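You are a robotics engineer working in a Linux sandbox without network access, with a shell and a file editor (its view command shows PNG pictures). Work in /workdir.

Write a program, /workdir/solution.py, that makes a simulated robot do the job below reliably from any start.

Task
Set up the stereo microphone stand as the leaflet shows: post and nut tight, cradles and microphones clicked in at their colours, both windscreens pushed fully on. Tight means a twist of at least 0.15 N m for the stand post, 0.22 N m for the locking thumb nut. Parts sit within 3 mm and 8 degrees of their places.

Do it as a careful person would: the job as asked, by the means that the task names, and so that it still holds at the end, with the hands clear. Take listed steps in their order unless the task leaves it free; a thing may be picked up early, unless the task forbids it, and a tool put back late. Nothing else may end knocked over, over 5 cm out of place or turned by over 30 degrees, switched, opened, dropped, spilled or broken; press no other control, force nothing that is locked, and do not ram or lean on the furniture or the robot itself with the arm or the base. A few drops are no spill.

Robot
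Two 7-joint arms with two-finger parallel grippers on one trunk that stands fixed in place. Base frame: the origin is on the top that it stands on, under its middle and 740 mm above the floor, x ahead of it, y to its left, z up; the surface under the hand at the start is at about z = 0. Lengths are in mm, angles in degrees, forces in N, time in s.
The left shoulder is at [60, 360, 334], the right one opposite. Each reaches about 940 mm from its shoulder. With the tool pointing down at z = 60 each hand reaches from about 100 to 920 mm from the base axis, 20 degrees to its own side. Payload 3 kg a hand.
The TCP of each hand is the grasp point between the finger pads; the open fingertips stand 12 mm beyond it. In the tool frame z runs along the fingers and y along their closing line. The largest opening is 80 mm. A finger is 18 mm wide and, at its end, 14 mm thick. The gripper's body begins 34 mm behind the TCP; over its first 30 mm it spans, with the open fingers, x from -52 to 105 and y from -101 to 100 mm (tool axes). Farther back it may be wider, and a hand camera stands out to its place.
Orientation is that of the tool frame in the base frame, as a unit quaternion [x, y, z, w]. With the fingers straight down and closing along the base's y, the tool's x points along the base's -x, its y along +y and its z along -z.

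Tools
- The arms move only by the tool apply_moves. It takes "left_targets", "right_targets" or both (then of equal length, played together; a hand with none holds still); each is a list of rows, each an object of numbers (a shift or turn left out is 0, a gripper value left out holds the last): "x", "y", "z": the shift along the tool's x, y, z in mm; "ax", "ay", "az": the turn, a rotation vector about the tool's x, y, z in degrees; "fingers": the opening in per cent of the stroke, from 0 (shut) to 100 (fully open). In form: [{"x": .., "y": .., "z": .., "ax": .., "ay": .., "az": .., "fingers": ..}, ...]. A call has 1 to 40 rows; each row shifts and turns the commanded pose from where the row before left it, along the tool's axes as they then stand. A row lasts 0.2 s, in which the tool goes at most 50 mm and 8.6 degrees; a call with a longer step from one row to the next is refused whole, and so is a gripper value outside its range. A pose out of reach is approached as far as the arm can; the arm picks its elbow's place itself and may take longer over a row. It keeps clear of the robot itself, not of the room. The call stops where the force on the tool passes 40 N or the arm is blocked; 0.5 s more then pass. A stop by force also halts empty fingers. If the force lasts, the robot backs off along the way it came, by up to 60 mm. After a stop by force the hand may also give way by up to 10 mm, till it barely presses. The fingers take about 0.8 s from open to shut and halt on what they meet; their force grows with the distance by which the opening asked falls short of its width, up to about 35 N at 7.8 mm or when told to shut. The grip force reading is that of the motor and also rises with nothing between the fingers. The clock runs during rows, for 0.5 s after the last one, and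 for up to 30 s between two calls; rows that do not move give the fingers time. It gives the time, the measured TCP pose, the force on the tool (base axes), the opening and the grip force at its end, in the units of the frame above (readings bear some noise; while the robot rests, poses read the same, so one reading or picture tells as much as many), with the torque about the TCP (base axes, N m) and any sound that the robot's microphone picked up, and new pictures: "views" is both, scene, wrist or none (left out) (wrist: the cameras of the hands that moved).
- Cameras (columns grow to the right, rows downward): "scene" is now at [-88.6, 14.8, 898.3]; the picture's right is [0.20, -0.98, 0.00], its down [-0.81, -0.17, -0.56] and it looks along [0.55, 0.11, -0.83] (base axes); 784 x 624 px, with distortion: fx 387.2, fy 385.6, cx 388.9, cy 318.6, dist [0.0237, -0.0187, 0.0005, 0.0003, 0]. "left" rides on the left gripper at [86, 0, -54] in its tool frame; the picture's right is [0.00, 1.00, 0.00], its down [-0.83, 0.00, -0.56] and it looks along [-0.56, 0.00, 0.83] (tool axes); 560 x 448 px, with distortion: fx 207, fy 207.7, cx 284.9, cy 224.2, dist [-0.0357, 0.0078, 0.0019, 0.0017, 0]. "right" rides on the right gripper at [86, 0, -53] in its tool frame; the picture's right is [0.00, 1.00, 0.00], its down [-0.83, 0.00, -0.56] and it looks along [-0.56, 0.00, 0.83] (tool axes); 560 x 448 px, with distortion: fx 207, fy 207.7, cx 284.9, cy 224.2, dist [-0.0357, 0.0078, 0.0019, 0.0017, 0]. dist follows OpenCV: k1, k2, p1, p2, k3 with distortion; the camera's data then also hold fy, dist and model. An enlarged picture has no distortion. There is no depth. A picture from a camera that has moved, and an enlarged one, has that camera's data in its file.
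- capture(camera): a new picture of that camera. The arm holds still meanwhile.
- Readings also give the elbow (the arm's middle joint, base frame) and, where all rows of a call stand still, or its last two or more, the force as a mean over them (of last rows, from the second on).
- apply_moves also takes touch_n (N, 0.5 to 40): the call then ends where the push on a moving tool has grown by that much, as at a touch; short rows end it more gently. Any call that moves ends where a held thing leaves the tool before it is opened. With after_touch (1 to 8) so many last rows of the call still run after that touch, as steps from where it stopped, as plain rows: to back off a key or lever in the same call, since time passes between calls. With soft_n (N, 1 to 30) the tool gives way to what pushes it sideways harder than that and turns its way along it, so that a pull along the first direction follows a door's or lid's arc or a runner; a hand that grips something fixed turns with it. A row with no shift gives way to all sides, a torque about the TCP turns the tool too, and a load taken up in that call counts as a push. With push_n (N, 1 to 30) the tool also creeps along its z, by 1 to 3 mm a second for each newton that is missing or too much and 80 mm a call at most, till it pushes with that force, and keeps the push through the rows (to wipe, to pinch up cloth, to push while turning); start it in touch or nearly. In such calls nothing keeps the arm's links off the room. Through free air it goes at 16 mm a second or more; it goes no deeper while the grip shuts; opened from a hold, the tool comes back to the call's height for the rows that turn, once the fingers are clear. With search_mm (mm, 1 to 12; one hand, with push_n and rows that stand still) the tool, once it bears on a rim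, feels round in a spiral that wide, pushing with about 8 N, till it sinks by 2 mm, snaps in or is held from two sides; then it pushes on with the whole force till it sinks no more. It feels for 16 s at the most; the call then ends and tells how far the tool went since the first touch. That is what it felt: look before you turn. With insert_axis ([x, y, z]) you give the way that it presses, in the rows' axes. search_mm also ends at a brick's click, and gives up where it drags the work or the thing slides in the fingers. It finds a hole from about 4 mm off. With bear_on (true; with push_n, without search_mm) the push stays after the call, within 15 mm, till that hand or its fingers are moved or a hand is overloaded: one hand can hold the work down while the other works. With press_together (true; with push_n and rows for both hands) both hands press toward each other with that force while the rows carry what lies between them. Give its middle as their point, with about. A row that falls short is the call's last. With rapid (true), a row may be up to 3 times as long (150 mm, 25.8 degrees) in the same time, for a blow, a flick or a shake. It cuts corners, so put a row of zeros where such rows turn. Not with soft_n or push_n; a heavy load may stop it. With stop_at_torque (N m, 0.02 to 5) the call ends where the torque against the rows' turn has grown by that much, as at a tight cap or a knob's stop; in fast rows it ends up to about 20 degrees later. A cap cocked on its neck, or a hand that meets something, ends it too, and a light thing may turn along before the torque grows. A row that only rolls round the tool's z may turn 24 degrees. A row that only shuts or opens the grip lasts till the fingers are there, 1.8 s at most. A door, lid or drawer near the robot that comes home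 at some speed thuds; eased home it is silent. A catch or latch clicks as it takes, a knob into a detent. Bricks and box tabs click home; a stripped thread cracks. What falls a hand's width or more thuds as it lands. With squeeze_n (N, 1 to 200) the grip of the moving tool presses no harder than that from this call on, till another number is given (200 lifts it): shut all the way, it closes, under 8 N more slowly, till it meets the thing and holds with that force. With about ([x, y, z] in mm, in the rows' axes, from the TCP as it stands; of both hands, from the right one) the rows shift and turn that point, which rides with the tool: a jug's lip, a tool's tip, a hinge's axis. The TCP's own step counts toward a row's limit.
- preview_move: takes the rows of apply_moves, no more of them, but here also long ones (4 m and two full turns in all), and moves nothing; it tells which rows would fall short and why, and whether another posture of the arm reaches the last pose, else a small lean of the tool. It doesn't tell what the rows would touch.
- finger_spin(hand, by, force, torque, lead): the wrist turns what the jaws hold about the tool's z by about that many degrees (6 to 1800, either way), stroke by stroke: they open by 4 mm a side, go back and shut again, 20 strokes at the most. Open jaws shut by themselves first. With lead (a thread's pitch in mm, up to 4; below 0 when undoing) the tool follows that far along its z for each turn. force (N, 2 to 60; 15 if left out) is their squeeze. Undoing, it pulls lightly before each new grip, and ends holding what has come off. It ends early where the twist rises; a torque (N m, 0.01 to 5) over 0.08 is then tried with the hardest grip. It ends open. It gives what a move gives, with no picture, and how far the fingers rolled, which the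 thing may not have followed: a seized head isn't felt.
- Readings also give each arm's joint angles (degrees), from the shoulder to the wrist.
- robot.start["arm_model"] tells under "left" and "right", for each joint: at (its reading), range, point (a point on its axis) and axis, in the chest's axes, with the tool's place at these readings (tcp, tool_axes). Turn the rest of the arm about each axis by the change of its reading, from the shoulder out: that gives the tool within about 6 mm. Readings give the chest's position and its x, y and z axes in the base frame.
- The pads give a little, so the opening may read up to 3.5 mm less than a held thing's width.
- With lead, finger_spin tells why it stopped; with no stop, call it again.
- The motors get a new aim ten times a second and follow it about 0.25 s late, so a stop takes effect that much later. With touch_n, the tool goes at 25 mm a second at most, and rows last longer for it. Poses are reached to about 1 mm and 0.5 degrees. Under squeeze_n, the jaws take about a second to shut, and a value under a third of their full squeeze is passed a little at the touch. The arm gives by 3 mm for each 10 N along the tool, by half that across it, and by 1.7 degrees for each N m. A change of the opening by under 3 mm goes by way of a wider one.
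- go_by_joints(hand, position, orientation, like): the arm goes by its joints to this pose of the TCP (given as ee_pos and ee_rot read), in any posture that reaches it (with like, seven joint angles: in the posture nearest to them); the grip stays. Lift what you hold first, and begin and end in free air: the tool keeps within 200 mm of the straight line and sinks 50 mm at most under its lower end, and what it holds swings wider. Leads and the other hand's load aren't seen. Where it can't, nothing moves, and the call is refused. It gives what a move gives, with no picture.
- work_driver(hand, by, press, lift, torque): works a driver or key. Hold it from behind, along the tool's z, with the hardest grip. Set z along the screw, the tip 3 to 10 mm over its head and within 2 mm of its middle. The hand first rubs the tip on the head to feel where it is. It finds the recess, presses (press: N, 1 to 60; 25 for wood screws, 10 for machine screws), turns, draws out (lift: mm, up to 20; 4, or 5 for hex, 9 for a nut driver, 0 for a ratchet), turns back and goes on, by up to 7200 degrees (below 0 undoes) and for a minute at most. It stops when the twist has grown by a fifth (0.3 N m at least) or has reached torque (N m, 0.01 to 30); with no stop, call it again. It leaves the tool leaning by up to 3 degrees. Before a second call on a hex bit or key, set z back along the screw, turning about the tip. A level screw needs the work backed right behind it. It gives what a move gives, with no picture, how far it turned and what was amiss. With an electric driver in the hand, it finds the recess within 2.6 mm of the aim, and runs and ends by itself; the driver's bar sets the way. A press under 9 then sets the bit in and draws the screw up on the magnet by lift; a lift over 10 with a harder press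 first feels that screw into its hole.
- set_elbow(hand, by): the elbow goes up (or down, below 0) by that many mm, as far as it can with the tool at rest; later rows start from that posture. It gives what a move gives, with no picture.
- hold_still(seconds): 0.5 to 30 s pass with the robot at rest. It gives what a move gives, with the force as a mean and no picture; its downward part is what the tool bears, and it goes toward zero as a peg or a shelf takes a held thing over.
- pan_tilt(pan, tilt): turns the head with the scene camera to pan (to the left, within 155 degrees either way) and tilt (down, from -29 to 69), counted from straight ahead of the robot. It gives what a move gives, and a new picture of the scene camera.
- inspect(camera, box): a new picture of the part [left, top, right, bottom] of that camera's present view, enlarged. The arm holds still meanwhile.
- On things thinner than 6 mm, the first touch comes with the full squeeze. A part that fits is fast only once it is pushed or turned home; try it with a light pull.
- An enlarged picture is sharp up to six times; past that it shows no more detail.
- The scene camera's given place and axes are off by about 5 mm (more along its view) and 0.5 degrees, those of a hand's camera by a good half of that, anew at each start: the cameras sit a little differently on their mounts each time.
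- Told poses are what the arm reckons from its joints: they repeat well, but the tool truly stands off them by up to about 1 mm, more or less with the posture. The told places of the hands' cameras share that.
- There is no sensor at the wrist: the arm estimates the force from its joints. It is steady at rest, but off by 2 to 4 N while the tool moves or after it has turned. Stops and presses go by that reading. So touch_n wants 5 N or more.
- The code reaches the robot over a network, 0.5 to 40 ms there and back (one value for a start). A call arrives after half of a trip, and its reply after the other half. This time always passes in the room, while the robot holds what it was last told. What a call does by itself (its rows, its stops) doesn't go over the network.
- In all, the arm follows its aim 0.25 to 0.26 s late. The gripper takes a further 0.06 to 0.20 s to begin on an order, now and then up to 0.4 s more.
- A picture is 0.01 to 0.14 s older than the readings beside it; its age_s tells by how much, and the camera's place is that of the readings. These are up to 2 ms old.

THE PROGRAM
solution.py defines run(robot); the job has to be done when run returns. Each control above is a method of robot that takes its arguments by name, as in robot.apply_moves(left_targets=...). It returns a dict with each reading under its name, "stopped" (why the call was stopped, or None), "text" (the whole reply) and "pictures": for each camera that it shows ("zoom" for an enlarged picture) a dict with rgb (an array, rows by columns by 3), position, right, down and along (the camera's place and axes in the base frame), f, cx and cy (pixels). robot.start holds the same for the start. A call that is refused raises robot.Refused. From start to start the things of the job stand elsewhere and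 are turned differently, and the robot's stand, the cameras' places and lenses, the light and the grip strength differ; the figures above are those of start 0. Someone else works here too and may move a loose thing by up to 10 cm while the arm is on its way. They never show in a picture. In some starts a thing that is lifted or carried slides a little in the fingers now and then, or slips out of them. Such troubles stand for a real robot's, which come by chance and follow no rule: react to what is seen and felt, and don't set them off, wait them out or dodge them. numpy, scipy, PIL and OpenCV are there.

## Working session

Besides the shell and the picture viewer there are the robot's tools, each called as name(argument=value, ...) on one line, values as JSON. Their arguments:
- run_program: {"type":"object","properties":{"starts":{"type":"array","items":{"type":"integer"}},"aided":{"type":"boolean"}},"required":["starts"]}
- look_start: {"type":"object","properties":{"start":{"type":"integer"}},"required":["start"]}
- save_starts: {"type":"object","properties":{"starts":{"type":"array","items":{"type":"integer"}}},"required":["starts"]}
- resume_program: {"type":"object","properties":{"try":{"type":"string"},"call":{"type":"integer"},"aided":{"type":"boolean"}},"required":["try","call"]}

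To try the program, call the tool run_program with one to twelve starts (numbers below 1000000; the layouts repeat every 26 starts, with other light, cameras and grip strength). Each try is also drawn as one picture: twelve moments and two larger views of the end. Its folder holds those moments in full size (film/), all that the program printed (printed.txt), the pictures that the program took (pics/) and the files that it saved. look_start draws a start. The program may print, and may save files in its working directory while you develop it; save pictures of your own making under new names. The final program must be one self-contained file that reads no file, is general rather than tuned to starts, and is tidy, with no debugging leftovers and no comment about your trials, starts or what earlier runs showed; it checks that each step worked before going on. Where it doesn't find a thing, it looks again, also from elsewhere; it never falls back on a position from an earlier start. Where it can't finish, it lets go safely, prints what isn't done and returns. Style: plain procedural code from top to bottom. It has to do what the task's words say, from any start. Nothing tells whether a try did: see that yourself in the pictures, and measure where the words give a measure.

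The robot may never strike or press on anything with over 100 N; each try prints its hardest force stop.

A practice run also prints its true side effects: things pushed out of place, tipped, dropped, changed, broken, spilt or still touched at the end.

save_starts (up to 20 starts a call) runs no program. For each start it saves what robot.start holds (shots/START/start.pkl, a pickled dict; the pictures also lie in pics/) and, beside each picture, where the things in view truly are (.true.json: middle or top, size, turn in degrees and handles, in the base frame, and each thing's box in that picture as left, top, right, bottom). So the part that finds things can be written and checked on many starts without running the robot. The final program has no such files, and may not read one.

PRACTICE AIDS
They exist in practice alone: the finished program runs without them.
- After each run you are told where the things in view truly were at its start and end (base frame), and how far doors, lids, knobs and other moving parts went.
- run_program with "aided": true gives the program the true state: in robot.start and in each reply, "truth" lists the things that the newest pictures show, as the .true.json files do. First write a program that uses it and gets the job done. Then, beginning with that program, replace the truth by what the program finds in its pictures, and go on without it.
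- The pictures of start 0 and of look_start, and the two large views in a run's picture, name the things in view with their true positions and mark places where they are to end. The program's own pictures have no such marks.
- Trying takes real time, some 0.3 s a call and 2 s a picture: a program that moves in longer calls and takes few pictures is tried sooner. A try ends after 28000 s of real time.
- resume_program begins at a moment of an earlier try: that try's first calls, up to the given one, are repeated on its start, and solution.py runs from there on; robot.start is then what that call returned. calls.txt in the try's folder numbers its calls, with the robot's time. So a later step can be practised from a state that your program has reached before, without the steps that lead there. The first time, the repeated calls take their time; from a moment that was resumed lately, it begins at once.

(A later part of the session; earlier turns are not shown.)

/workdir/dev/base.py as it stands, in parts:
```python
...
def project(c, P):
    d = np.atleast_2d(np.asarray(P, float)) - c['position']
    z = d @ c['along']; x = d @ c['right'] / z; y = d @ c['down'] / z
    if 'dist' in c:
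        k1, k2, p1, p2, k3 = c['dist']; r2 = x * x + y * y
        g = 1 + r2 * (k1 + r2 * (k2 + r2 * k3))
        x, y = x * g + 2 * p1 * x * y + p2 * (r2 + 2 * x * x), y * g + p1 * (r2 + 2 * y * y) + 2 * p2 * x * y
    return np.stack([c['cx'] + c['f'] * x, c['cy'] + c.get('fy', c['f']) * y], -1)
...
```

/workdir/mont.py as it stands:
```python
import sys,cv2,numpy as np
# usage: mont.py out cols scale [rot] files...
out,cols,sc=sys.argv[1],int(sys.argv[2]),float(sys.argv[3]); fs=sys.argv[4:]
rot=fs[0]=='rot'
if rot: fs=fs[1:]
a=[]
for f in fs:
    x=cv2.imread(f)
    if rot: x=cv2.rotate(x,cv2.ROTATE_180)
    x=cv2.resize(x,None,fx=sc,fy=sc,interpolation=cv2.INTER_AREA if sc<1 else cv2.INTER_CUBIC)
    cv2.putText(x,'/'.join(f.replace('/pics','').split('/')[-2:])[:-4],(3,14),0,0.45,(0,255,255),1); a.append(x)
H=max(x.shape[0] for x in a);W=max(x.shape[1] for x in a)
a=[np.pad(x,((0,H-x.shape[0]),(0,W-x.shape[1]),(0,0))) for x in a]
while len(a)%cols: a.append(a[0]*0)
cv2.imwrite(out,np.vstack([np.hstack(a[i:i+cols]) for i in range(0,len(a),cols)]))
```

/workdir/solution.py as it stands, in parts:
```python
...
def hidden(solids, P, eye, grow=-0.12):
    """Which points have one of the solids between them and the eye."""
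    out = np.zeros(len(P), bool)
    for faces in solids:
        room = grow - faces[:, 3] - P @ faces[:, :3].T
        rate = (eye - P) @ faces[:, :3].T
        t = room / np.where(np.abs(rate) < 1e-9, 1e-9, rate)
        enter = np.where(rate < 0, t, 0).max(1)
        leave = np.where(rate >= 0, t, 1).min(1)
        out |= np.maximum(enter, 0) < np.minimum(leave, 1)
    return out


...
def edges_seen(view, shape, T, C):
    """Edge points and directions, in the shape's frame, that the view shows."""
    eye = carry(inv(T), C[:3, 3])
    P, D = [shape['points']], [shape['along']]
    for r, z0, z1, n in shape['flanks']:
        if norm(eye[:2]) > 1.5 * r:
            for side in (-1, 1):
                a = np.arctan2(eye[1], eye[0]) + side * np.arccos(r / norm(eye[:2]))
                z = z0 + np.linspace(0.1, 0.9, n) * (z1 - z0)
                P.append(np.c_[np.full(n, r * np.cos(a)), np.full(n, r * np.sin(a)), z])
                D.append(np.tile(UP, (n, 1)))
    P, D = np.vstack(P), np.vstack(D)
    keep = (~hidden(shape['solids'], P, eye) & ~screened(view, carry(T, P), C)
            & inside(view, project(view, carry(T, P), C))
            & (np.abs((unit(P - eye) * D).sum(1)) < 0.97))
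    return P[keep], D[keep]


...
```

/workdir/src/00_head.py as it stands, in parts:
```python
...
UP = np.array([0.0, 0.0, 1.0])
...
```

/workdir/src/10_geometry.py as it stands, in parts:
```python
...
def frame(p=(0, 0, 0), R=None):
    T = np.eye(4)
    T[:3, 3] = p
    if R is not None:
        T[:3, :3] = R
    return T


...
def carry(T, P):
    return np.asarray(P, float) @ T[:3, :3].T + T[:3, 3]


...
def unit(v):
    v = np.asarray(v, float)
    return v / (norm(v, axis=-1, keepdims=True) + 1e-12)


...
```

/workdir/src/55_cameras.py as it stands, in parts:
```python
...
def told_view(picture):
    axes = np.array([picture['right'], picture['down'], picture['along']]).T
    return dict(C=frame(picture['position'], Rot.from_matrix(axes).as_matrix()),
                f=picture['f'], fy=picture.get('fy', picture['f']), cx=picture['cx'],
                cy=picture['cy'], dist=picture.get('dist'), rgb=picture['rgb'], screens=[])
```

run_program(starts=[27,31,37,44,47,48,51], aided=true)

```text
start 27: the program ran to its end; ended at 60 s after 48 calls; force stops 0; side effects: none; picture: runs/022_start27/film.png
truly, at the start (base frame, mm): microphone stand foot middle [484.0, 40.0, 30.0], turned 11.0 degrees; damping ring middle [577.0, 193.0, 14.0], turned -135.0 degrees; stereo bar middle [460.0, 286.0, 31.0], turned 90.0 degrees; foam windscreen middle [476.0, -231.0, 32.0], turned 90.0 degrees; foam windscreen middle [476.0, -171.0, 32.0], turned 90.0 degrees; stand post middle [455.0, -104.0, 71.0], turned 90.0 degrees; locking thumb nut middle [711.0, 201.0, 17.0], turned 5.0 degrees; microphone cradle middle [552.0, 262.0, 28.0], turned -67.0 degrees; white banded microphone middle [665.0, -152.0, 24.0], turned -19.0 degrees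; microphone cradle middle [640.0, 245.0, 28.0], turned 125.0 degrees; red banded microphone middle [664.0, -295.0, 22.0], turned 9.0 degrees; microphone caddy middle [545.0, -164.0, 19.0], turned 90.0 degrees; bar rest middle [460.0, 286.0, 15.0], turned 90.0 degrees; green patch plug middle [421.0, -371.0, 7.0], turned 71.0 degrees; microphone project board middle [565.0, 56.0, 5.0], turned 90.0 degrees; microphone stand leaflet middle [275.0, 83.0, 133.0], turned 89.0 degrees
truly, at the end (base frame, mm): microphone stand foot middle [484.0, 40.0, 30.0], turned 11.0 degrees; damping ring middle [577.0, 193.0, 14.0], turned -135.0 degrees; stereo bar middle [460.0, 286.0, 31.0], turned 90.0 degrees; foam windscreen middle [476.0, -231.0, 32.0], turned 90.0 degrees; foam windscreen middle [476.0, -171.0, 32.0], turned 90.0 degrees; stand post middle [455.0, -104.0, 71.0], turned 90.0 degrees; locking thumb nut middle [711.0, 201.0, 17.0], turned 5.0 degrees; microphone cradle middle [552.0, 262.0, 28.0], turned -67.0 degrees; white banded microphone middle [665.0, -152.0, 24.0], turned -19.0 degrees; microphone cradle middle [640.0, 245.0, 28.0], turned 125.0 degrees; red banded microphone middle [664.0, -295.0, 22.0], turned 9.0 degrees; green patch plug middle [421.0, -419.0, 7.0], turned -71.0 degrees; green patch plug middle [421.0, -371.0, 7.0], turned 71.0 degrees; bar rest middle [460.0, 286.0, 15.0], turned 90.0 degrees; green synthesiser lead middle [312.0, -395.0, 3.0]; microphone caddy middle [545.0, -164.0, 19.0], turned 90.0 degrees

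start 31: the program ran to its end; ended at 61 s after 48 calls; force stops 0; side effects: none; picture: runs/022_start31/film.png
truly, at the start (base frame, mm): microphone stand foot middle [455.0, 4.0, 30.0], turned -97.0 degrees; damping ring middle [465.0, 301.0, 14.0], turned -75.0 degrees; stereo bar middle [398.0, 200.0, 31.0], turned 90.0 degrees; foam windscreen middle [414.0, -317.0, 32.0], turned 90.0 degrees; foam windscreen middle [414.0, -257.0, 32.0], turned 90.0 degrees; stand post middle [393.0, -190.0, 71.0], turned 90.0 degrees; locking thumb nut middle [542.0, 212.0, 17.0], turned -149.0 degrees; microphone cradle middle [519.0, 325.0, 28.0], turned 15.0 degrees; white banded microphone middle [540.0, -254.0, 31.0], turned 90.0 degrees; microphone cradle middle [478.0, 164.0, 28.0], turned -10.0 degrees; red banded microphone middle [547.0, -358.0, 23.0], turned -4.0 degrees; bar rest middle [398.0, 200.0, 15.0], turned 90.0 degrees; microphone caddy middle [483.0, -250.0, 19.0], turned 90.0 degrees; microphone project board middle [503.0, -30.0, 5.0], turned 90.0 degrees; green patch plug middle [371.0, -471.0, 7.0], turned 71.0 degrees; green patch plug middle [371.0, -519.0, 7.0], turned -71.0 degrees
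truly, at the end (base frame, mm): microphone stand foot middle [455.0, 4.0, 30.0], turned -97.0 degrees; damping ring middle [465.0, 301.0, 14.0], turned -75.0 degrees; stereo bar middle [398.0, 200.0, 31.0], turned 90.0 degrees; foam windscreen middle [414.0, -317.0, 32.0], turned 90.0 degrees; foam windscreen middle [414.0, -257.0, 32.0], turned 90.0 degrees; stand post middle [393.0, -190.0, 71.0], turned 90.0 degrees; locking thumb nut middle [542.0, 212.0, 17.0], turned -149.0 degrees; microphone cradle middle [519.0, 325.0, 28.0], turned 15.0 degrees; white banded microphone middle [540.0, -254.0, 31.0], turned 90.0 degrees; microphone cradle middle [478.0, 164.0, 28.0], turned -10.0 degrees; red banded microphone middle [547.0, -358.0, 23.0], turned -4.0 degrees; green patch plug middle [371.0, -471.0, 7.0], turned 71.0 degrees; green patch plug middle [371.0, -519.0, 7.0], turned -71.0 degrees; microphone caddy middle [483.0, -250.0, 19.0], turned 90.0 degrees; green synthesiser lead middle [262.0, -495.0, 3.0]; bar rest middle [398.0, 200.0, 15.0], turned 90.0 degrees

start 37: the program ran to its end; ended at 64 s after 48 calls; force stops 0; side effects: none; picture: runs/022_start37/film.png
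truly, at the start (base frame, mm): microphone stand foot middle [546.0, -44.0, 30.0], turned -97.0 degrees; damping ring middle [648.0, 130.0, 14.0], turned 96.0 degrees; stereo bar middle [398.0, 200.0, 31.0], turned 90.0 degrees; foam windscreen middle [414.0, -317.0, 32.0], turned 90.0 degrees; foam windscreen middle [414.0, -257.0, 32.0], turned 90.0 degrees; stand post middle [393.0, -190.0, 71.0], turned 90.0 degrees; locking thumb nut middle [594.0, 191.0, 17.0], turned -65.0 degrees; microphone cradle middle [470.0, 224.0, 28.0], turned -40.0 degrees; white banded microphone middle [598.0, -224.0, 24.0], turned 33.0 degrees; microphone cradle middle [469.0, 73.0, 28.0], turned -110.0 degrees; red banded microphone middle [529.0, -426.0, 19.0], turned 74.0 degrees; microphone caddy middle [483.0, -250.0, 19.0], turned 90.0 degrees; green patch plug middle [371.0, -471.0, 7.0], turned 71.0 degrees; microphone project board middle [503.0, -30.0, 5.0], turned 90.0 degrees; green patch plug middle [371.0, -519.0, 7.0], turned -71.0 degrees; bar rest middle [398.0, 200.0, 15.0], turned 90.0 degrees
truly, at the end (base frame, mm): microphone stand foot middle [546.0, -44.0, 30.0], turned -97.0 degrees; damping ring middle [648.0, 130.0, 14.0], turned 96.0 degrees; stereo bar middle [398.0, 200.0, 31.0], turned 90.0 degrees; foam windscreen middle [414.0, -317.0, 32.0], turned 90.0 degrees; foam windscreen middle [414.0, -257.0, 32.0], turned 90.0 degrees; stand post middle [393.0, -190.0, 71.0], turned 90.0 degrees; locking thumb nut middle [594.0, 191.0, 17.0], turned -65.0 degrees; microphone cradle middle [470.0, 224.0, 28.0], turned -40.0 degrees; white banded microphone middle [598.0, -224.0, 24.0], turned 33.0 degrees; microphone cradle middle [469.0, 73.0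, 28.0], turned -110.0 degrees; red banded microphone middle [529.0, -426.0, 19.0], turned 74.0 degrees; green patch plug middle [371.0, -471.0, 7.0], turned 71.0 degrees; green patch plug middle [371.0, -519.0, 7.0], turned -71.0 degrees; microphone caddy middle [483.0, -250.0, 19.0], turned 90.0 degrees; green synthesiser lead middle [262.0, -495.0, 3.0]; bar rest middle [398.0, 200.0, 15.0], turned 90.0 degrees

start 44: the program ran to its end; ended at 60 s after 48 calls; force stops 0; side effects: none; picture: runs/022_start44/film.png
truly, at the start (base frame, mm): microphone stand foot middle [411.0, -20.0, 30.0], turned -53.0 degrees; damping ring middle [426.0, 334.0, 14.0], turned 38.0 degrees; stereo bar middle [348.0, 200.0, 31.0], turned 90.0 degrees; foam windscreen middle [364.0, -317.0, 32.0], turned 90.0 degrees; foam windscreen middle [364.0, -257.0, 32.0], turned 90.0 degrees; stand post middle [343.0, -190.0, 71.0], turned 90.0 degrees; locking thumb nut middle [552.0, 201.0, 17.0], turned -32.0 degrees; microphone cradle middle [410.0, 229.0, 28.0], turned 84.0 degrees; white banded microphone middle [433.0, -264.0, 24.0], turned 6.0 degrees; microphone cradle middle [415.0, 122.0, 28.0], turned -101.0 degrees; red banded microphone middle [496.0, -414.0, 19.0], turned -155.0 degrees; microphone caddy middle [433.0, -250.0, 19.0], turned 90.0 degrees; microphone project board middle [453.0, -30.0, 5.0], turned 90.0 degrees; green patch plug middle [321.0, -471.0, 7.0], turned 71.0 degrees; bar rest middle [348.0, 200.0, 15.0], turned 90.0 degrees; green patch plug middle [321.0, -519.0, 7.0], turned -71.0 degrees
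truly, at the end (base frame, mm): microphone stand foot middle [411.0, -20.0, 30.0], turned -53.0 degrees; damping ring middle [426.0, 334.0, 14.0], turned 38.0 degrees; stereo bar middle [348.0, 200.0, 31.0], turned 90.0 degrees; foam windscreen middle [364.0, -317.0, 32.0], turned 90.0 degrees; foam windscreen middle [364.0, -257.0, 32.0], turned 90.0 degrees; stand post middle [343.0, -190.0, 71.0], turned 90.0 degrees; locking thumb nut middle [552.0, 201.0, 17.0], turned -32.0 degrees; microphone cradle middle [410.0, 229.0, 28.0], turned 84.0 degrees; white banded microphone middle [433.0, -264.0, 24.0], turned 6.0 degrees; microphone cradle middle [415.0, 122.0, 28.0], turned -101.0 degrees; red banded microphone middle [496.0, -414.0, 19.0], turned -155.0 degrees; green patch plug middle [321.0, -471.0, 7.0], turned 71.0 degrees; green patch plug middle [321.0, -519.0, 7.0], turned -71.0 degrees; microphone caddy middle [433.0, -250.0, 19.0], turned 90.0 degrees; green synthesiser lead middle [212.0, -495.0, 3.0]; bar rest middle [348.0, 200.0, 15.0], turned 90.0 degrees

start 47: the program ran to its end; ended at 61 s after 48 calls; force stops 0; side effects: none; picture: runs/022_start47/film.png
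truly, at the start (base frame, mm): microphone stand foot middle [593.0, 67.0, 30.0], turned 84.0 degrees; damping ring middle [604.0, 343.0, 14.0], turned 68.0 degrees; stereo bar middle [398.0, 300.0, 31.0], turned 90.0 degrees; foam windscreen middle [414.0, -217.0, 32.0], turned 90.0 degrees; foam windscreen middle [414.0, -157.0, 32.0], turned 90.0 degrees; stand post middle [393.0, -90.0, 71.0], turned 90.0 degrees; locking thumb nut middle [620.0, 257.0, 17.0], turned 9.0 degrees; microphone cradle middle [507.0, 321.0, 28.0], turned 109.0 degrees; white banded microphone middle [606.0, -143.0, 24.0], turned 33.0 degrees; microphone cradle middle [507.0, 260.0, 28.0], turned -22.0 degrees; red banded microphone middle [564.0, -297.0, 21.0], turned 179.0 degrees; bar rest middle [398.0, 300.0, 15.0], turned 90.0 degrees; microphone caddy middle [483.0, -150.0, 19.0], turned 90.0 degrees; microphone project board middle [503.0, 70.0, 5.0], turned 90.0 degrees; microphone stand leaflet middle [222.0, 107.0, 133.0], turned 88.0 degrees; green patch plug middle [371.0, -371.0, 7.0], turned 71.0 degrees
truly, at the end (base frame, mm): microphone stand foot middle [593.0, 67.0, 30.0], turned 84.0 degrees; damping ring middle [604.0, 343.0, 14.0], turned 68.0 degrees; stereo bar middle [398.0, 300.0, 31.0], turned 90.0 degrees; foam windscreen middle [414.0, -217.0, 32.0], turned 90.0 degrees; foam windscreen middle [414.0, -157.0, 32.0], turned 90.0 degrees; stand post middle [393.0, -90.0, 71.0], turned 90.0 degrees; locking thumb nut middle [620.0, 257.0, 17.0], turned 9.0 degrees; microphone cradle middle [507.0, 321.0, 28.0], turned 109.0 degrees; white banded microphone middle [606.0, -143.0, 24.0], turned 33.0 degrees; microphone cradle middle [507.0, 260.0,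 28.0], turned -22.0 degrees; red banded microphone middle [564.0, -297.0, 21.0], turned 179.0 degrees; green patch plug middle [371.0, -419.0, 7.0], turned -71.0 degrees; green patch plug middle [371.0, -371.0, 7.0], turned 71.0 degrees; bar rest middle [398.0, 300.0, 15.0], turned 90.0 degrees; green synthesiser lead middle [262.0, -395.0, 3.0]; microphone caddy middle [483.0, -150.0, 19.0], turned 90.0 degrees

start 48: the program ran to its end; ended at 63 s after 48 calls; force stops 0; side effects: none; picture: runs/022_start48/film.png
truly, at the start (base frame, mm): microphone stand foot middle [529.0, 92.0, 30.0], turned 167.0 degrees; damping ring middle [661.0, 95.0, 14.0], turned 165.0 degrees; stereo bar middle [398.0, 300.0, 31.0], turned 90.0 degrees; foam windscreen middle [414.0, -217.0, 32.0], turned 90.0 degrees; foam windscreen middle [414.0, -157.0, 32.0], turned 90.0 degrees; stand post middle [393.0, -90.0, 71.0], turned 90.0 degrees; locking thumb nut middle [649.0, 262.0, 17.0], turned 28.0 degrees; microphone cradle middle [471.0, 310.0, 28.0], turned 178.0 degrees; white banded microphone middle [540.0, -154.0, 31.0], turned 90.0 degrees; microphone cradle middle [519.0, 279.0, 28.0], turned 152.0 degrees; red banded microphone middle [570.0, -298.0, 19.0], turned -100.0 degrees; bar rest middle [398.0, 300.0, 15.0], turned 90.0 degrees; microphone project board middle [503.0, 70.0, 5.0], turned 90.0 degrees; microphone caddy middle [483.0, -150.0, 19.0], turned 90.0 degrees; microphone stand leaflet middle [214.0, 35.0, 133.0], turned 90.0 degrees
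truly, at the end (base frame, mm): microphone stand foot middle [529.0, 92.0, 30.0], turned 167.0 degrees; damping ring middle [661.0, 95.0, 14.0], turned 165.0 degrees; stereo bar middle [398.0, 300.0, 31.0], turned 90.0 degrees; foam windscreen middle [414.0, -217.0, 32.0], turned 90.0 degrees; foam windscreen middle [414.0, -157.0, 32.0], turned 90.0 degrees; stand post middle [393.0, -90.0, 71.0], turned 90.0 degrees; locking thumb nut middle [649.0, 262.0, 17.0], turned 28.0 degrees; microphone cradle middle [471.0, 310.0, 28.0], turned 178.0 degrees; white banded microphone middle [540.0, -154.0, 31.0], turned 90.0 degrees; microphone cradle middle [519.0, 279.0, 28.0], turned 152.0 degrees; red banded microphone middle [570.0, -298.0, 19.0], turned -100.0 degrees; green patch plug middle [371.0, -419.0, 7.0], turned -71.0 degrees; green patch plug middle [371.0, -371.0, 7.0], turned 71.0 degrees; bar rest middle [398.0, 300.0, 15.0], turned 90.0 degrees; green synthesiser lead middle [262.0, -395.0, 3.0]; microphone caddy middle [483.0, -150.0, 19.0], turned 90.0 degrees

start 51: the program ran to its end; ended at 66 s after 48 calls; force stops 0; side effects: none; picture: runs/022_start51/film.png
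truly, at the start (base frame, mm): microphone stand foot middle [646.0, -20.0, 30.0], turned -22.0 degrees; damping ring middle [491.0, -98.0, 14.0], turned -66.0 degrees; stereo bar middle [456.0, 212.0, 31.0], turned 90.0 degrees; foam windscreen middle [469.0, -305.0, 32.0], turned 90.0 degrees; foam windscreen middle [469.0, -245.0, 32.0], turned 90.0 degrees; stand post middle [449.0, -178.0, 71.0], turned 90.0 degrees; locking thumb nut middle [592.0, 189.0, 17.0], turned 163.0 degrees; microphone cradle middle [547.0, 257.0, 28.0], turned 90.0 degrees; white banded microphone middle [584.0, -208.0, 24.0], turned -94.0 degrees; microphone cradle middle [565.0, 117.0, 28.0], turned -164.0 degrees; red banded microphone middle [639.0, -279.0, 24.0], turned -85.0 degrees; microphone caddy middle [538.0, -238.0, 19.0], turned 90.0 degrees; bar rest middle [456.0, 212.0, 15.0], turned 90.0 degrees; microphone project board middle [560.0, -19.0, 5.0], turned 90.0 degrees; green patch plug middle [421.0, -471.0, 7.0], turned 71.0 degrees; green patch plug middle [421.0, -519.0, 7.0], turned -71.0 degrees
truly, at the end (base frame, mm): microphone stand foot middle [646.0, -20.0, 30.0], turned -22.0 degrees; damping ring middle [491.0, -98.0, 14.0], turned -66.0 degrees; stereo bar middle [456.0, 212.0, 31.0], turned 90.0 degrees; foam windscreen middle [469.0, -305.0, 32.0], turned 90.0 degrees; foam windscreen middle [469.0, -245.0, 32.0], turned 90.0 degrees; stand post middle [449.0, -178.0, 71.0], turned 90.0 degrees; locking thumb nut middle [592.0, 189.0, 17.0], turned 163.0 degrees; microphone cradle middle [547.0, 257.0, 28.0], turned 90.0 degrees; white banded microphone middle [584.0, -208.0, 24.0], turned -94.0 degrees; microphone cradle middle [565.0, 117.0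, 28.0], turned -164.0 degrees; red banded microphone middle [639.0, -279.0, 24.0], turned -85.0 degrees; green patch plug middle [421.0, -471.0, 7.0], turned 71.0 degrees; green patch plug middle [421.0, -519.0, 7.0], turned -71.0 degrees; green synthesiser lead middle [312.0, -495.0, 3.0]; microphone caddy middle [538.0, -238.0, 19.0], turned 90.0 degrees; bar rest middle [456.0, 212.0, 15.0], turned 90.0 degrees
```

```bash
cd /workdir && python3 mont.py m0.png 3 0.8 $(ls runs/021_start30/pics/*zoom.png | head -3) $(ls runs/022_start44/pics/*zoom.png | head -3);  python3 mont.py m1.png 7 0.5 rot $(ls runs/021_start30/pics/*zoom.png | tail -n +4)
```

```text
(no output)
```

View /workdir/m0.png

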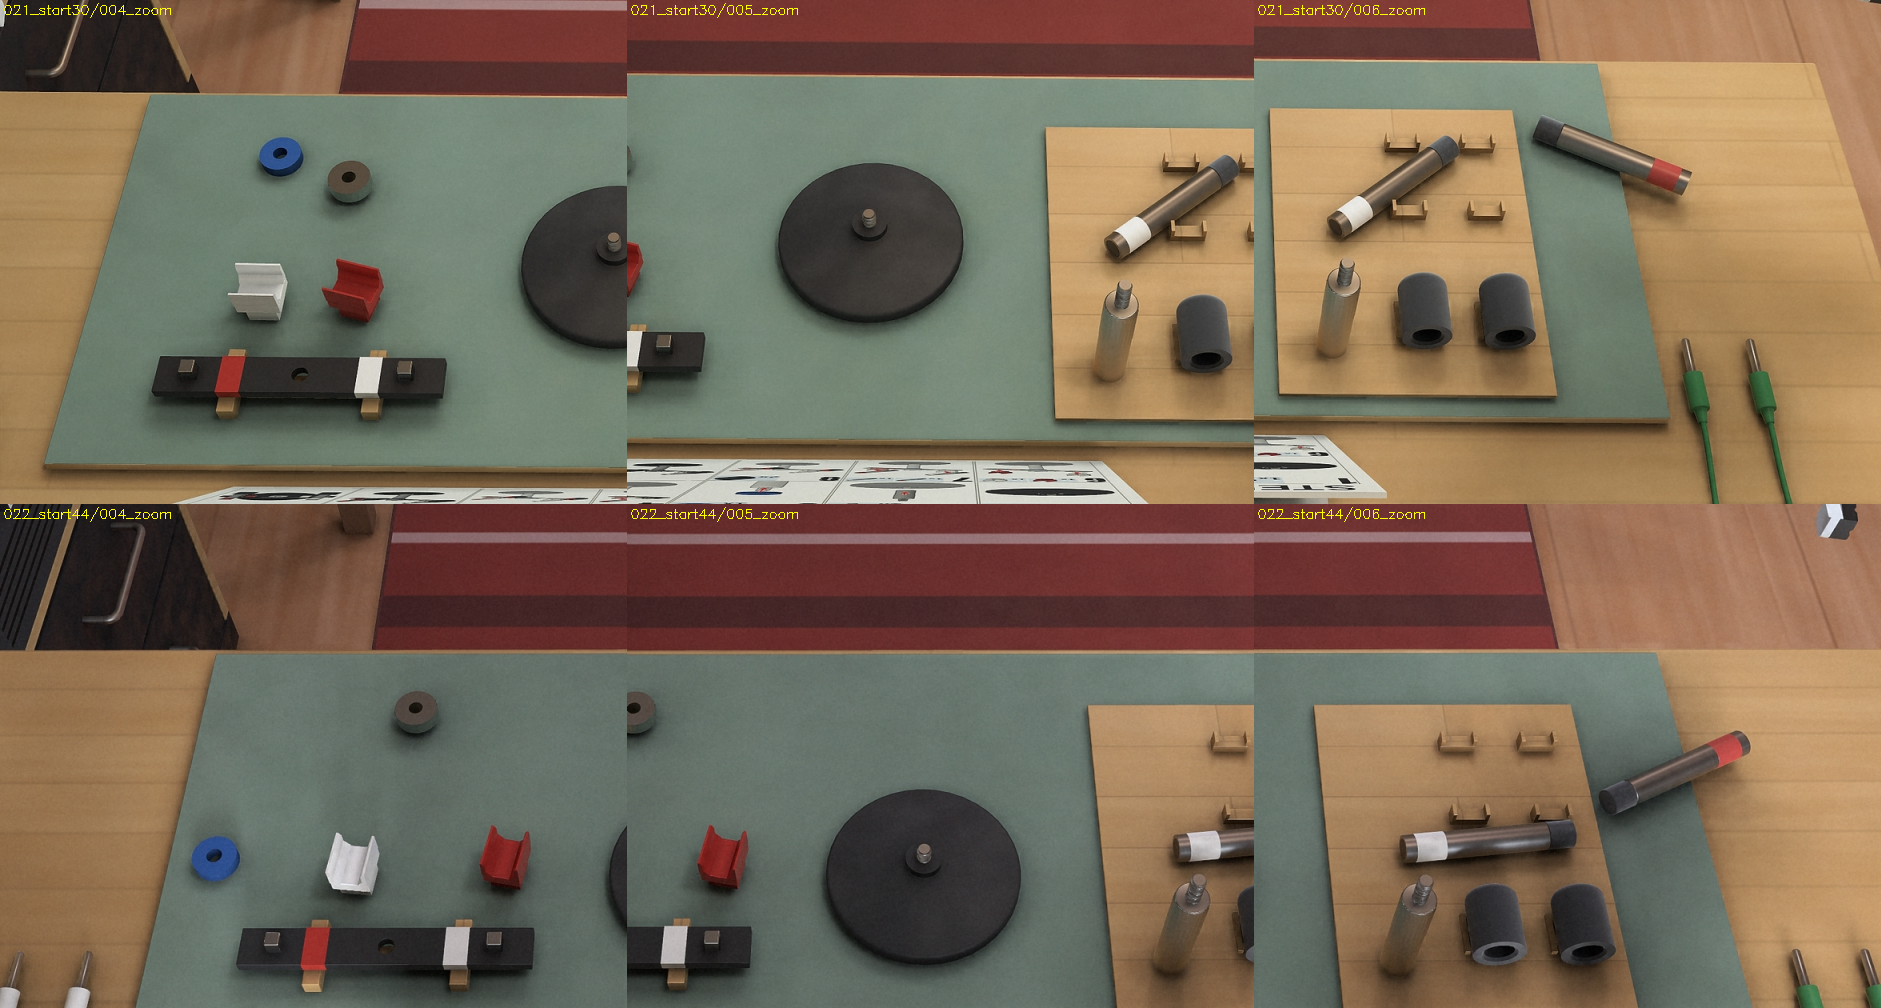

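View /workdir/m1.png

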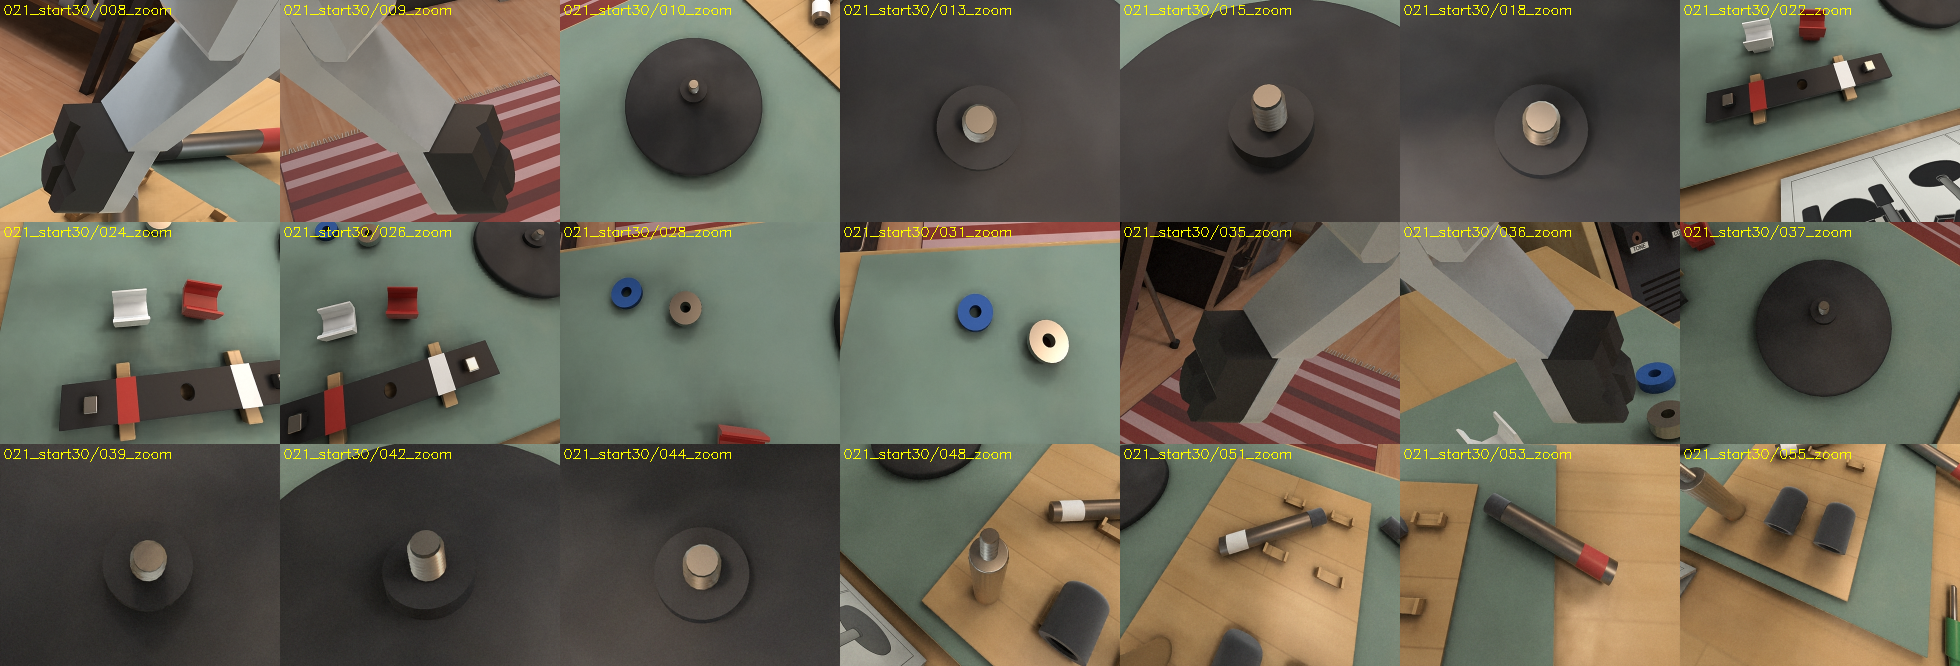

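```bash
cd /workdir && cat > src/20_shapes.py <<'EOF'
# ------------------------------------------------------------------ shapes
# A shape lists edge points with their directions, round flanks (whose outline depends on
# the view), convex solids, points spread over these solids, and coloured patches of skin.

def new_shape(**facts):
    return dict(points=np.zeros((0, 3)), along=np.zeros((0, 3)), cloud=np.zeros((0, 3)),
                flanks=[], solids=[], skin=[], **facts)


def add_edge(shape, points, along):
    shape['points'] = np.vstack([shape['points'], points])
    shape['along'] = np.vstack([shape['along'], np.broadcast_to(along, np.shape(points))])


def add_line(shape, a, b, n):
    a, b = np.array(a, float), np.array(b, float)
    add_edge(shape, a + np.linspace(0.1, 0.9, n)[:, None] * (b - a), unit(b - a))


def add_rectangle(shape, x, y, z, n):
    for s in (-1, 1):
        add_line(shape, (s * x, -y, z), (s * x, y, z), n)
        add_line(shape, (-x, s * y, z), (x, s * y, z), n)


def circle(r, z, n):
    a = (np.arange(n) + 0.5) * 2 * np.pi / n
    return np.c_[r * np.cos(a), r * np.sin(a), np.full(n, float(z))]


def circles(n, *profile):
    return np.vstack([circle(r, z, n) for r, z in profile])


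def add_circles(shape, n, *profile):
    for r, z in profile:
        add_edge(shape, circle(r, z, n), np.cross(UP, circle(1, 0, n)))


def lattice(xs, ys, zs):
    return np.stack(np.meshgrid(xs, ys, zs, indexing='ij'), -1).reshape(-1, 3).astype(float)


def spread(reach, step):
    return np.arange(-int(reach / step), int(reach / step) + 1) * step


def add_solid(shape, corners):
    hull = ConvexHull(corners)
    shape['solids'].append(np.unique(hull.equations.round(5), axis=0))
    mix = np.array([(i, j, 24 - i - j) for i in range(25) for j in range(25 - i)]) / 24
    points = np.vstack([corners, (mix @ corners[hull.simplices]).reshape(-1, 3)])
    first = np.unique((points / 4).round() @ (1, 1e3, 1e6), return_index=True)[1]
    shape['cloud'] = np.vstack([shape['cloud'], points[first]])


def add_cylinder(shape, r, z0, z1, n):
    shape['flanks'].append((r, z0, z1, n))
    add_solid(shape, circles(20, (r, z0), (r, z1)))


def add_box(shape, xs, ys, zs, spacing):
    corners = lattice(xs, ys, zs)
    add_solid(shape, corners)
    for i, bit in product(range(8), (1, 2, 4)):
        if not i & bit:
            a, b = corners[i], corners[i | bit]
            add_line(shape, a, b, int(norm(b - a) / spacing) + 2)


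def hidden(solids, P, eye, grow=-0.12):
    """Which points have one of the solids between them and the eye."""
    out = np.zeros(len(P), bool)
    for faces in solids:
        room = grow - faces[:, 3] - P @ faces[:, :3].T
        rate = (eye - P) @ faces[:, :3].T
        t = room / np.where(np.abs(rate) < 1e-9, 1e-9, rate)
        enter = np.where(rate < 0, t, 0).max(1)
        leave = np.where(rate >= 0, t, 1).min(1)
        out |= np.maximum(enter, 0) < np.minimum(leave, 1)
    return out


def inside(view, pixels, margin=4):
    rows, cols = view['rgb'].shape[:2]
    return ((pixels > margin) & (pixels < (cols - 1 - margin, rows - 1 - margin))).all(-1)


def visible(view, shape, T, P, C):
    """Which of the shape's points are in the picture and behind nothing that is known."""
    placed = carry(T, P)
    seen = inside(view, project(view, placed, C))
    seen[seen] = ~hidden(shape['solids'], P[seen], carry(inv(T), C[:3, 3]))
    for screen, back in view['screens']:
        if screen is not shape:
            seen[seen] = ~hidden(screen['solids'], carry(back, placed[seen]),
                                 carry(back, C[:3, 3]), 0.3)
    return seen


def edges_seen(view, shape, T, C):
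    """Edge points and directions, in the shape's frame, that the view shows."""
    eye = carry(inv(T), C[:3, 3])
    P, D = [shape['points']], [shape['along']]
    for r, z0, z1, n in shape['flanks']:
        if norm(eye[:2]) > 1.5 * r:
            for side in (-1, 1):
                a = np.arctan2(eye[1], eye[0]) + side * np.arccos(r / norm(eye[:2]))
                z = z0 + np.linspace(0.1, 0.9, n) * (z1 - z0)
                P.append(lattice(r * np.cos(a), r * np.sin(a), z))
                D.append(np.tile(UP, (n, 1)))
    P, D = np.vstack(P), np.vstack(D)
    keep = visible(view, shape, T, P, C) & (np.abs((unit(P - eye) * D).sum(1)) < 0.97)
    return P[keep], D[keep]


EOF
cat > src/25_parts.py <<'EOF'
# --------------------------------------------------------------- the parts
# Each has its own axis along z. It looks the same after a turn by `period` about that
# axis, and `ups` are its directions that can point up when it lies loose, likeliest first.

def foot_shape():
    s = new_shape(period=0, ups=[UP])
    add_circles(s, 48, (4, 42), (5, 30.6), (13, 30), (13, 24), (69.8, 10), (69.8, 2))
    add_solid(s, circles(20, (4, 42), (4, 38)))
    add_cylinder(s, 5, 30.6, 40.5, 10)
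    add_cylinder(s, 13, 24, 30, 6)
    add_solid(s, circles(32, (69.8, 0), (69.8, 10), (13, 24)))
    s['skin'] = [('dark', circles(12, (62, 12.5), (35, 19)))]
    return s


def post_shape():
    s = new_shape(period=0, ups=[UP, (1, 0, 0)])
    add_circles(s, 48, (4, 114), (11.9, 89.6), (11.9, 0.3))
    add_solid(s, circles(20, (4, 114), (4, 110)))
    add_cylinder(s, 5, 90, 111.8, 16)
    add_cylinder(s, 11.95, 0, 89.6, 40)
    s['skin'] = [('metal', circles(8, (2, 114), (8.5, 90)))]
    return s


def ring_shape():
    s = new_shape(period=0, ups=[UP])
    add_circles(s, 48, (16, 9), (16, 0), (5.4, 9))
    add_cylinder(s, 16, 0, 9, 6)
    s['skin'] = [('blue', circles(12, (9, 9), (13, 9)))]
    return s


def bar_shape():
    s = new_shape(period=360, ups=[UP])
    add_box(s, (-100, 100), (-14, 14), (0, 8), 3)
    add_circles(s, 32, (5.7, 8))
    for end in (-1, 1):
        add_box(s, (end * 70.15, end * 79.85), (-4.85, 4.85), (8, 20), 1.5)
        for x in (40, 56):
            add_line(s, (end * x, -14, 8), (end * x, 14, 8), 12)
    s['skin'] = [('red', lattice((45, 51), (-8, 0, 8), 8)),
                 ('white', lattice((-45, -51), (-8, 0, 8), 8))]
    return s


def nut_shape():
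    s = new_shape(period=0, ups=[UP])
    add_circles(s, 48, (16, 16), (16, 5), (5.3, 16))
    add_cylinder(s, 16, 5, 16, 6)
    add_solid(s, circles(20, (10, 0), (10, 5)))
    s['skin'] = [('metal', circles(12, (9, 16), (13, 16)))]
    return s


def cradle_shape(colour):
    s = new_shape(period=180, ups=[UP])
    add_box(s, (-10.9, 10.9), (-10.9, 10.9), (0, 14.2), 3)
    add_solid(s, lattice((-13.5, 13.5), (-16, 16), (14.2, 22.2)))
    add_rectangle(s, 13.5, 16, 14.2, 10)
    for side in (-1, 1):
        add_solid(s, lattice((side * 12, side * 13.5), (-16, 16), (22.2, 38)))
        add_line(s, (side * 13.5, -16, 38), (side * 13.5, 16, 38), 14)
        add_line(s, (-5, side * 16, 22.2), (5, side * 16, 22.2), 6)
        for y in (-16, 16):
            add_line(s, (side * 13.5, y, 14.2), (side * 13.5, y, 38), 10)
    s['skin'] = [(colour, np.vstack([lattice((-13.5, 13.5), (-11, 0, 11), (19, 33)),
                                     lattice((-7, 7), (-11, 0, 11), (14.2, 22.3)),
                                     lattice((-8, 0, 8), (-16, 16), 18)]))]
    return s


def microphone_shape(colour):
    s = new_shape(period=0, ups=[(1, 0, 0)])
    add_circles(s, 40, *[(10, z) for z in (-60, -52, -30, 45.5, 64)])
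    add_cylinder(s, 10, -60, 64, 60)
    s['skin'] = [(colour, circles(12, (10, -46), (10, -36))),
                 ('dark', circles(12, (10, 51), (10, 58)))]
    return s


def windscreen_shape():
    s = new_shape(period=0, ups=[(1, 0, 0)])
    add_circles(s, 48, (18, 0), (12.3, 0), (16.9, 43.8))
    add_cylinder(s, 18, 0, 38, 24)
    add_solid(s, circles(20, (18, 38), (16.9, 43.8), (8, 48)))
    s['skin'] = [('dark', circles(12, (18, 6), (18, 21), (18, 36)))]
    return s


def caddy_shape():
    s = new_shape(period=360, ups=[UP])
    add_rectangle(s, 130, 100, 5, 40)
    for x, y in product((25, 85), (-4, -64)):
        add_box(s, (x - 5, x + 5), (y - 13.5, y + 13.5), (0, 12), 5)
        for wall in (y - 12.5, y + 12.5):
            add_solid(s, lattice((x - 5, x + 5), (wall - 1.5, wall + 1.5), (12, 19)))
    s['skin'] = [('wood', lattice((-122, 122), (-92, -30, 30, 92), 5))]
    return s


def bar_rest_shape():
    s = new_shape(period=180, ups=[UP])
    for end in (-1, 1):
        add_box(s, (end * 44, end * 56), (-25, 25), (0, 12), 4)
        s['skin'].append(('wood', lattice(end * 50, (-21, 21), 12)))
    return s


SHAPES = {'foot': foot_shape(), 'post': post_shape(), 'ring': ring_shape(), 'bar': bar_shape(),
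          'nut': nut_shape(), 'red cradle': cradle_shape('red'),
          'white cradle': cradle_shape('white'), 'red microphone': microphone_shape('red'),
          'white microphone': microphone_shape('white'), 'first windscreen': windscreen_shape(),
          'second windscreen': windscreen_shape(), 'caddy': caddy_shape(),
          'bar rest': bar_rest_shape()}


def fingers_shape(opening):
    """The fingers in the tool's frame."""
    s = new_shape()
    for side in (-1, 1):
        for a, b, n in (((-8.8, 0.5, -5.6), (-8.8, 7.5, -5.6), 10),
                        ((8.8, 0.5, -5.6), (8.8, 7.5, -5.6), 10),
                        ((-8.8, 8.49, -5.6), (8.8, 8.49, -5.6), 16),
                        ((8.8, 9.45, -6), (8.8, 9.45, 8), 16),
                        ((8.8, 14.31, -6), (8.8, 14.31, 8), 16),
                        ((-8.8, -0.08, -5.6), (-4.5, -0.08, -5.6), 6),
                        ((-9, 11.33, -10), (-10.2, 17.87, -20), 14),
                        ((9, 10.56, -10), (10.2, 15.94, -20), 14),
                        ((9, 18.31, -10), (10.2, 23.41, -20), 14)):
            add_line(s, *(np.array([a, b]) + (0, opening / 2, 0)) * (1, side, 1), n)
        tip = lattice((-9.3, 9.3), (0, 15), (-6, 12))
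        shank = np.vstack([lattice((-9.3, 9.3), (8, 16), -6), lattice((-11, 11), (18, 28), -27)])
        for corners in (tip, shank):
            add_solid(s, (corners + (0, opening / 2, 0)) * (1, side, 1))
    return s


EOF
cat > dev/off.py <<'EOF'
import glob,pickle,json,time
for f in sorted(glob.glob('/workdir/src/*.py')): exec(compile(open(f).read(),f,'exec'))
np.set_printoptions(suppress=True,linewidth=200,precision=2)
def mkview(p):
    if isinstance(p,str):
        q=json.load(open(p+'.json')); q['rgb']=cv2.imread(p+'.png')[:,:,::-1].copy(); p=q
        if 'dist' in p: p['dist']=np.array(p['dist'])
    return told_view(p)
def draw(v,shape,T,C=None,im=None,col=(0,255,0),k=1):
    C=v['C'] if C is None else C
    if im is None: im=cv2.resize(v['rgb'][:,:,::-1].copy(),None,fx=k,fy=k,interpolation=cv2.INTER_CUBIC)
    P,D=edges_seen(v,shape,T,C)
    for q in project(v,carry(T,P),C): cv2.circle(im,tuple(np.round(((q+.5)*k-.5)*16).astype(int)),12,col,-1,cv2.LINE_AA,4)
    return im
def sheet(ims,cols,name='m0.png',sc=1):
    ims=[cv2.resize(i,None,fx=sc,fy=sc,interpolation=cv2.INTER_AREA) for i in ims]
    H=max(x.shape[0] for x in ims);W=max(x.shape[1] for x in ims)
    a=[np.pad(x,((0,H-x.shape[0]),(0,W-x.shape[1]),(0,0))) for x in ims]
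    while len(a)%cols: a.append(a[0]*0)
    cv2.imwrite('/workdir/'+name,np.vstack([np.hstack(a[i:i+cols]) for i in range(0,len(a),cols)]))
EOF
cat > dev/col.py <<'EOF'
exec(open('dev/off.py').read())
for cam in ('scene','left','right'):
    L=[]
    for s in range(26):
        im=pickle.load(open(f'shots/{s}/start.pkl','rb'))['pictures'][cam]['rgb'].astype(np.float32); im=cv2.GaussianBlur(im,(0,0),1.5)
        r,g,b=im.transpose(2,0,1); m=(g>1.04*r)&(g>0.92*b)&(g>50)&(g<1.6*r)
        L.append(np.r_[np.median(im[m],0),m.mean()*100])
    L=np.array(L); Q=np.c_[L[:,1],L[:,1]/L[:,0],L[:,1]/L[:,2],L[:,3]]; print(cam,np.median(L,0),Q.min(0),Q.max(0))
EOF
python3 dev/col.py
```

```text
scene [119.86 131.69 116.74   3.91] [76.07  1.07  0.96  2.58] [182.02   1.16   1.22  15.07]
left [116.05 133.28 116.2   24.61] [79.89  1.06  1.11 18.44] [156.83   1.18   1.21  42.76]
right [121.51 140.16 119.84  14.95] [88.78  1.08  1.08 11.15] [178.5    1.2    1.18  28.86]
```

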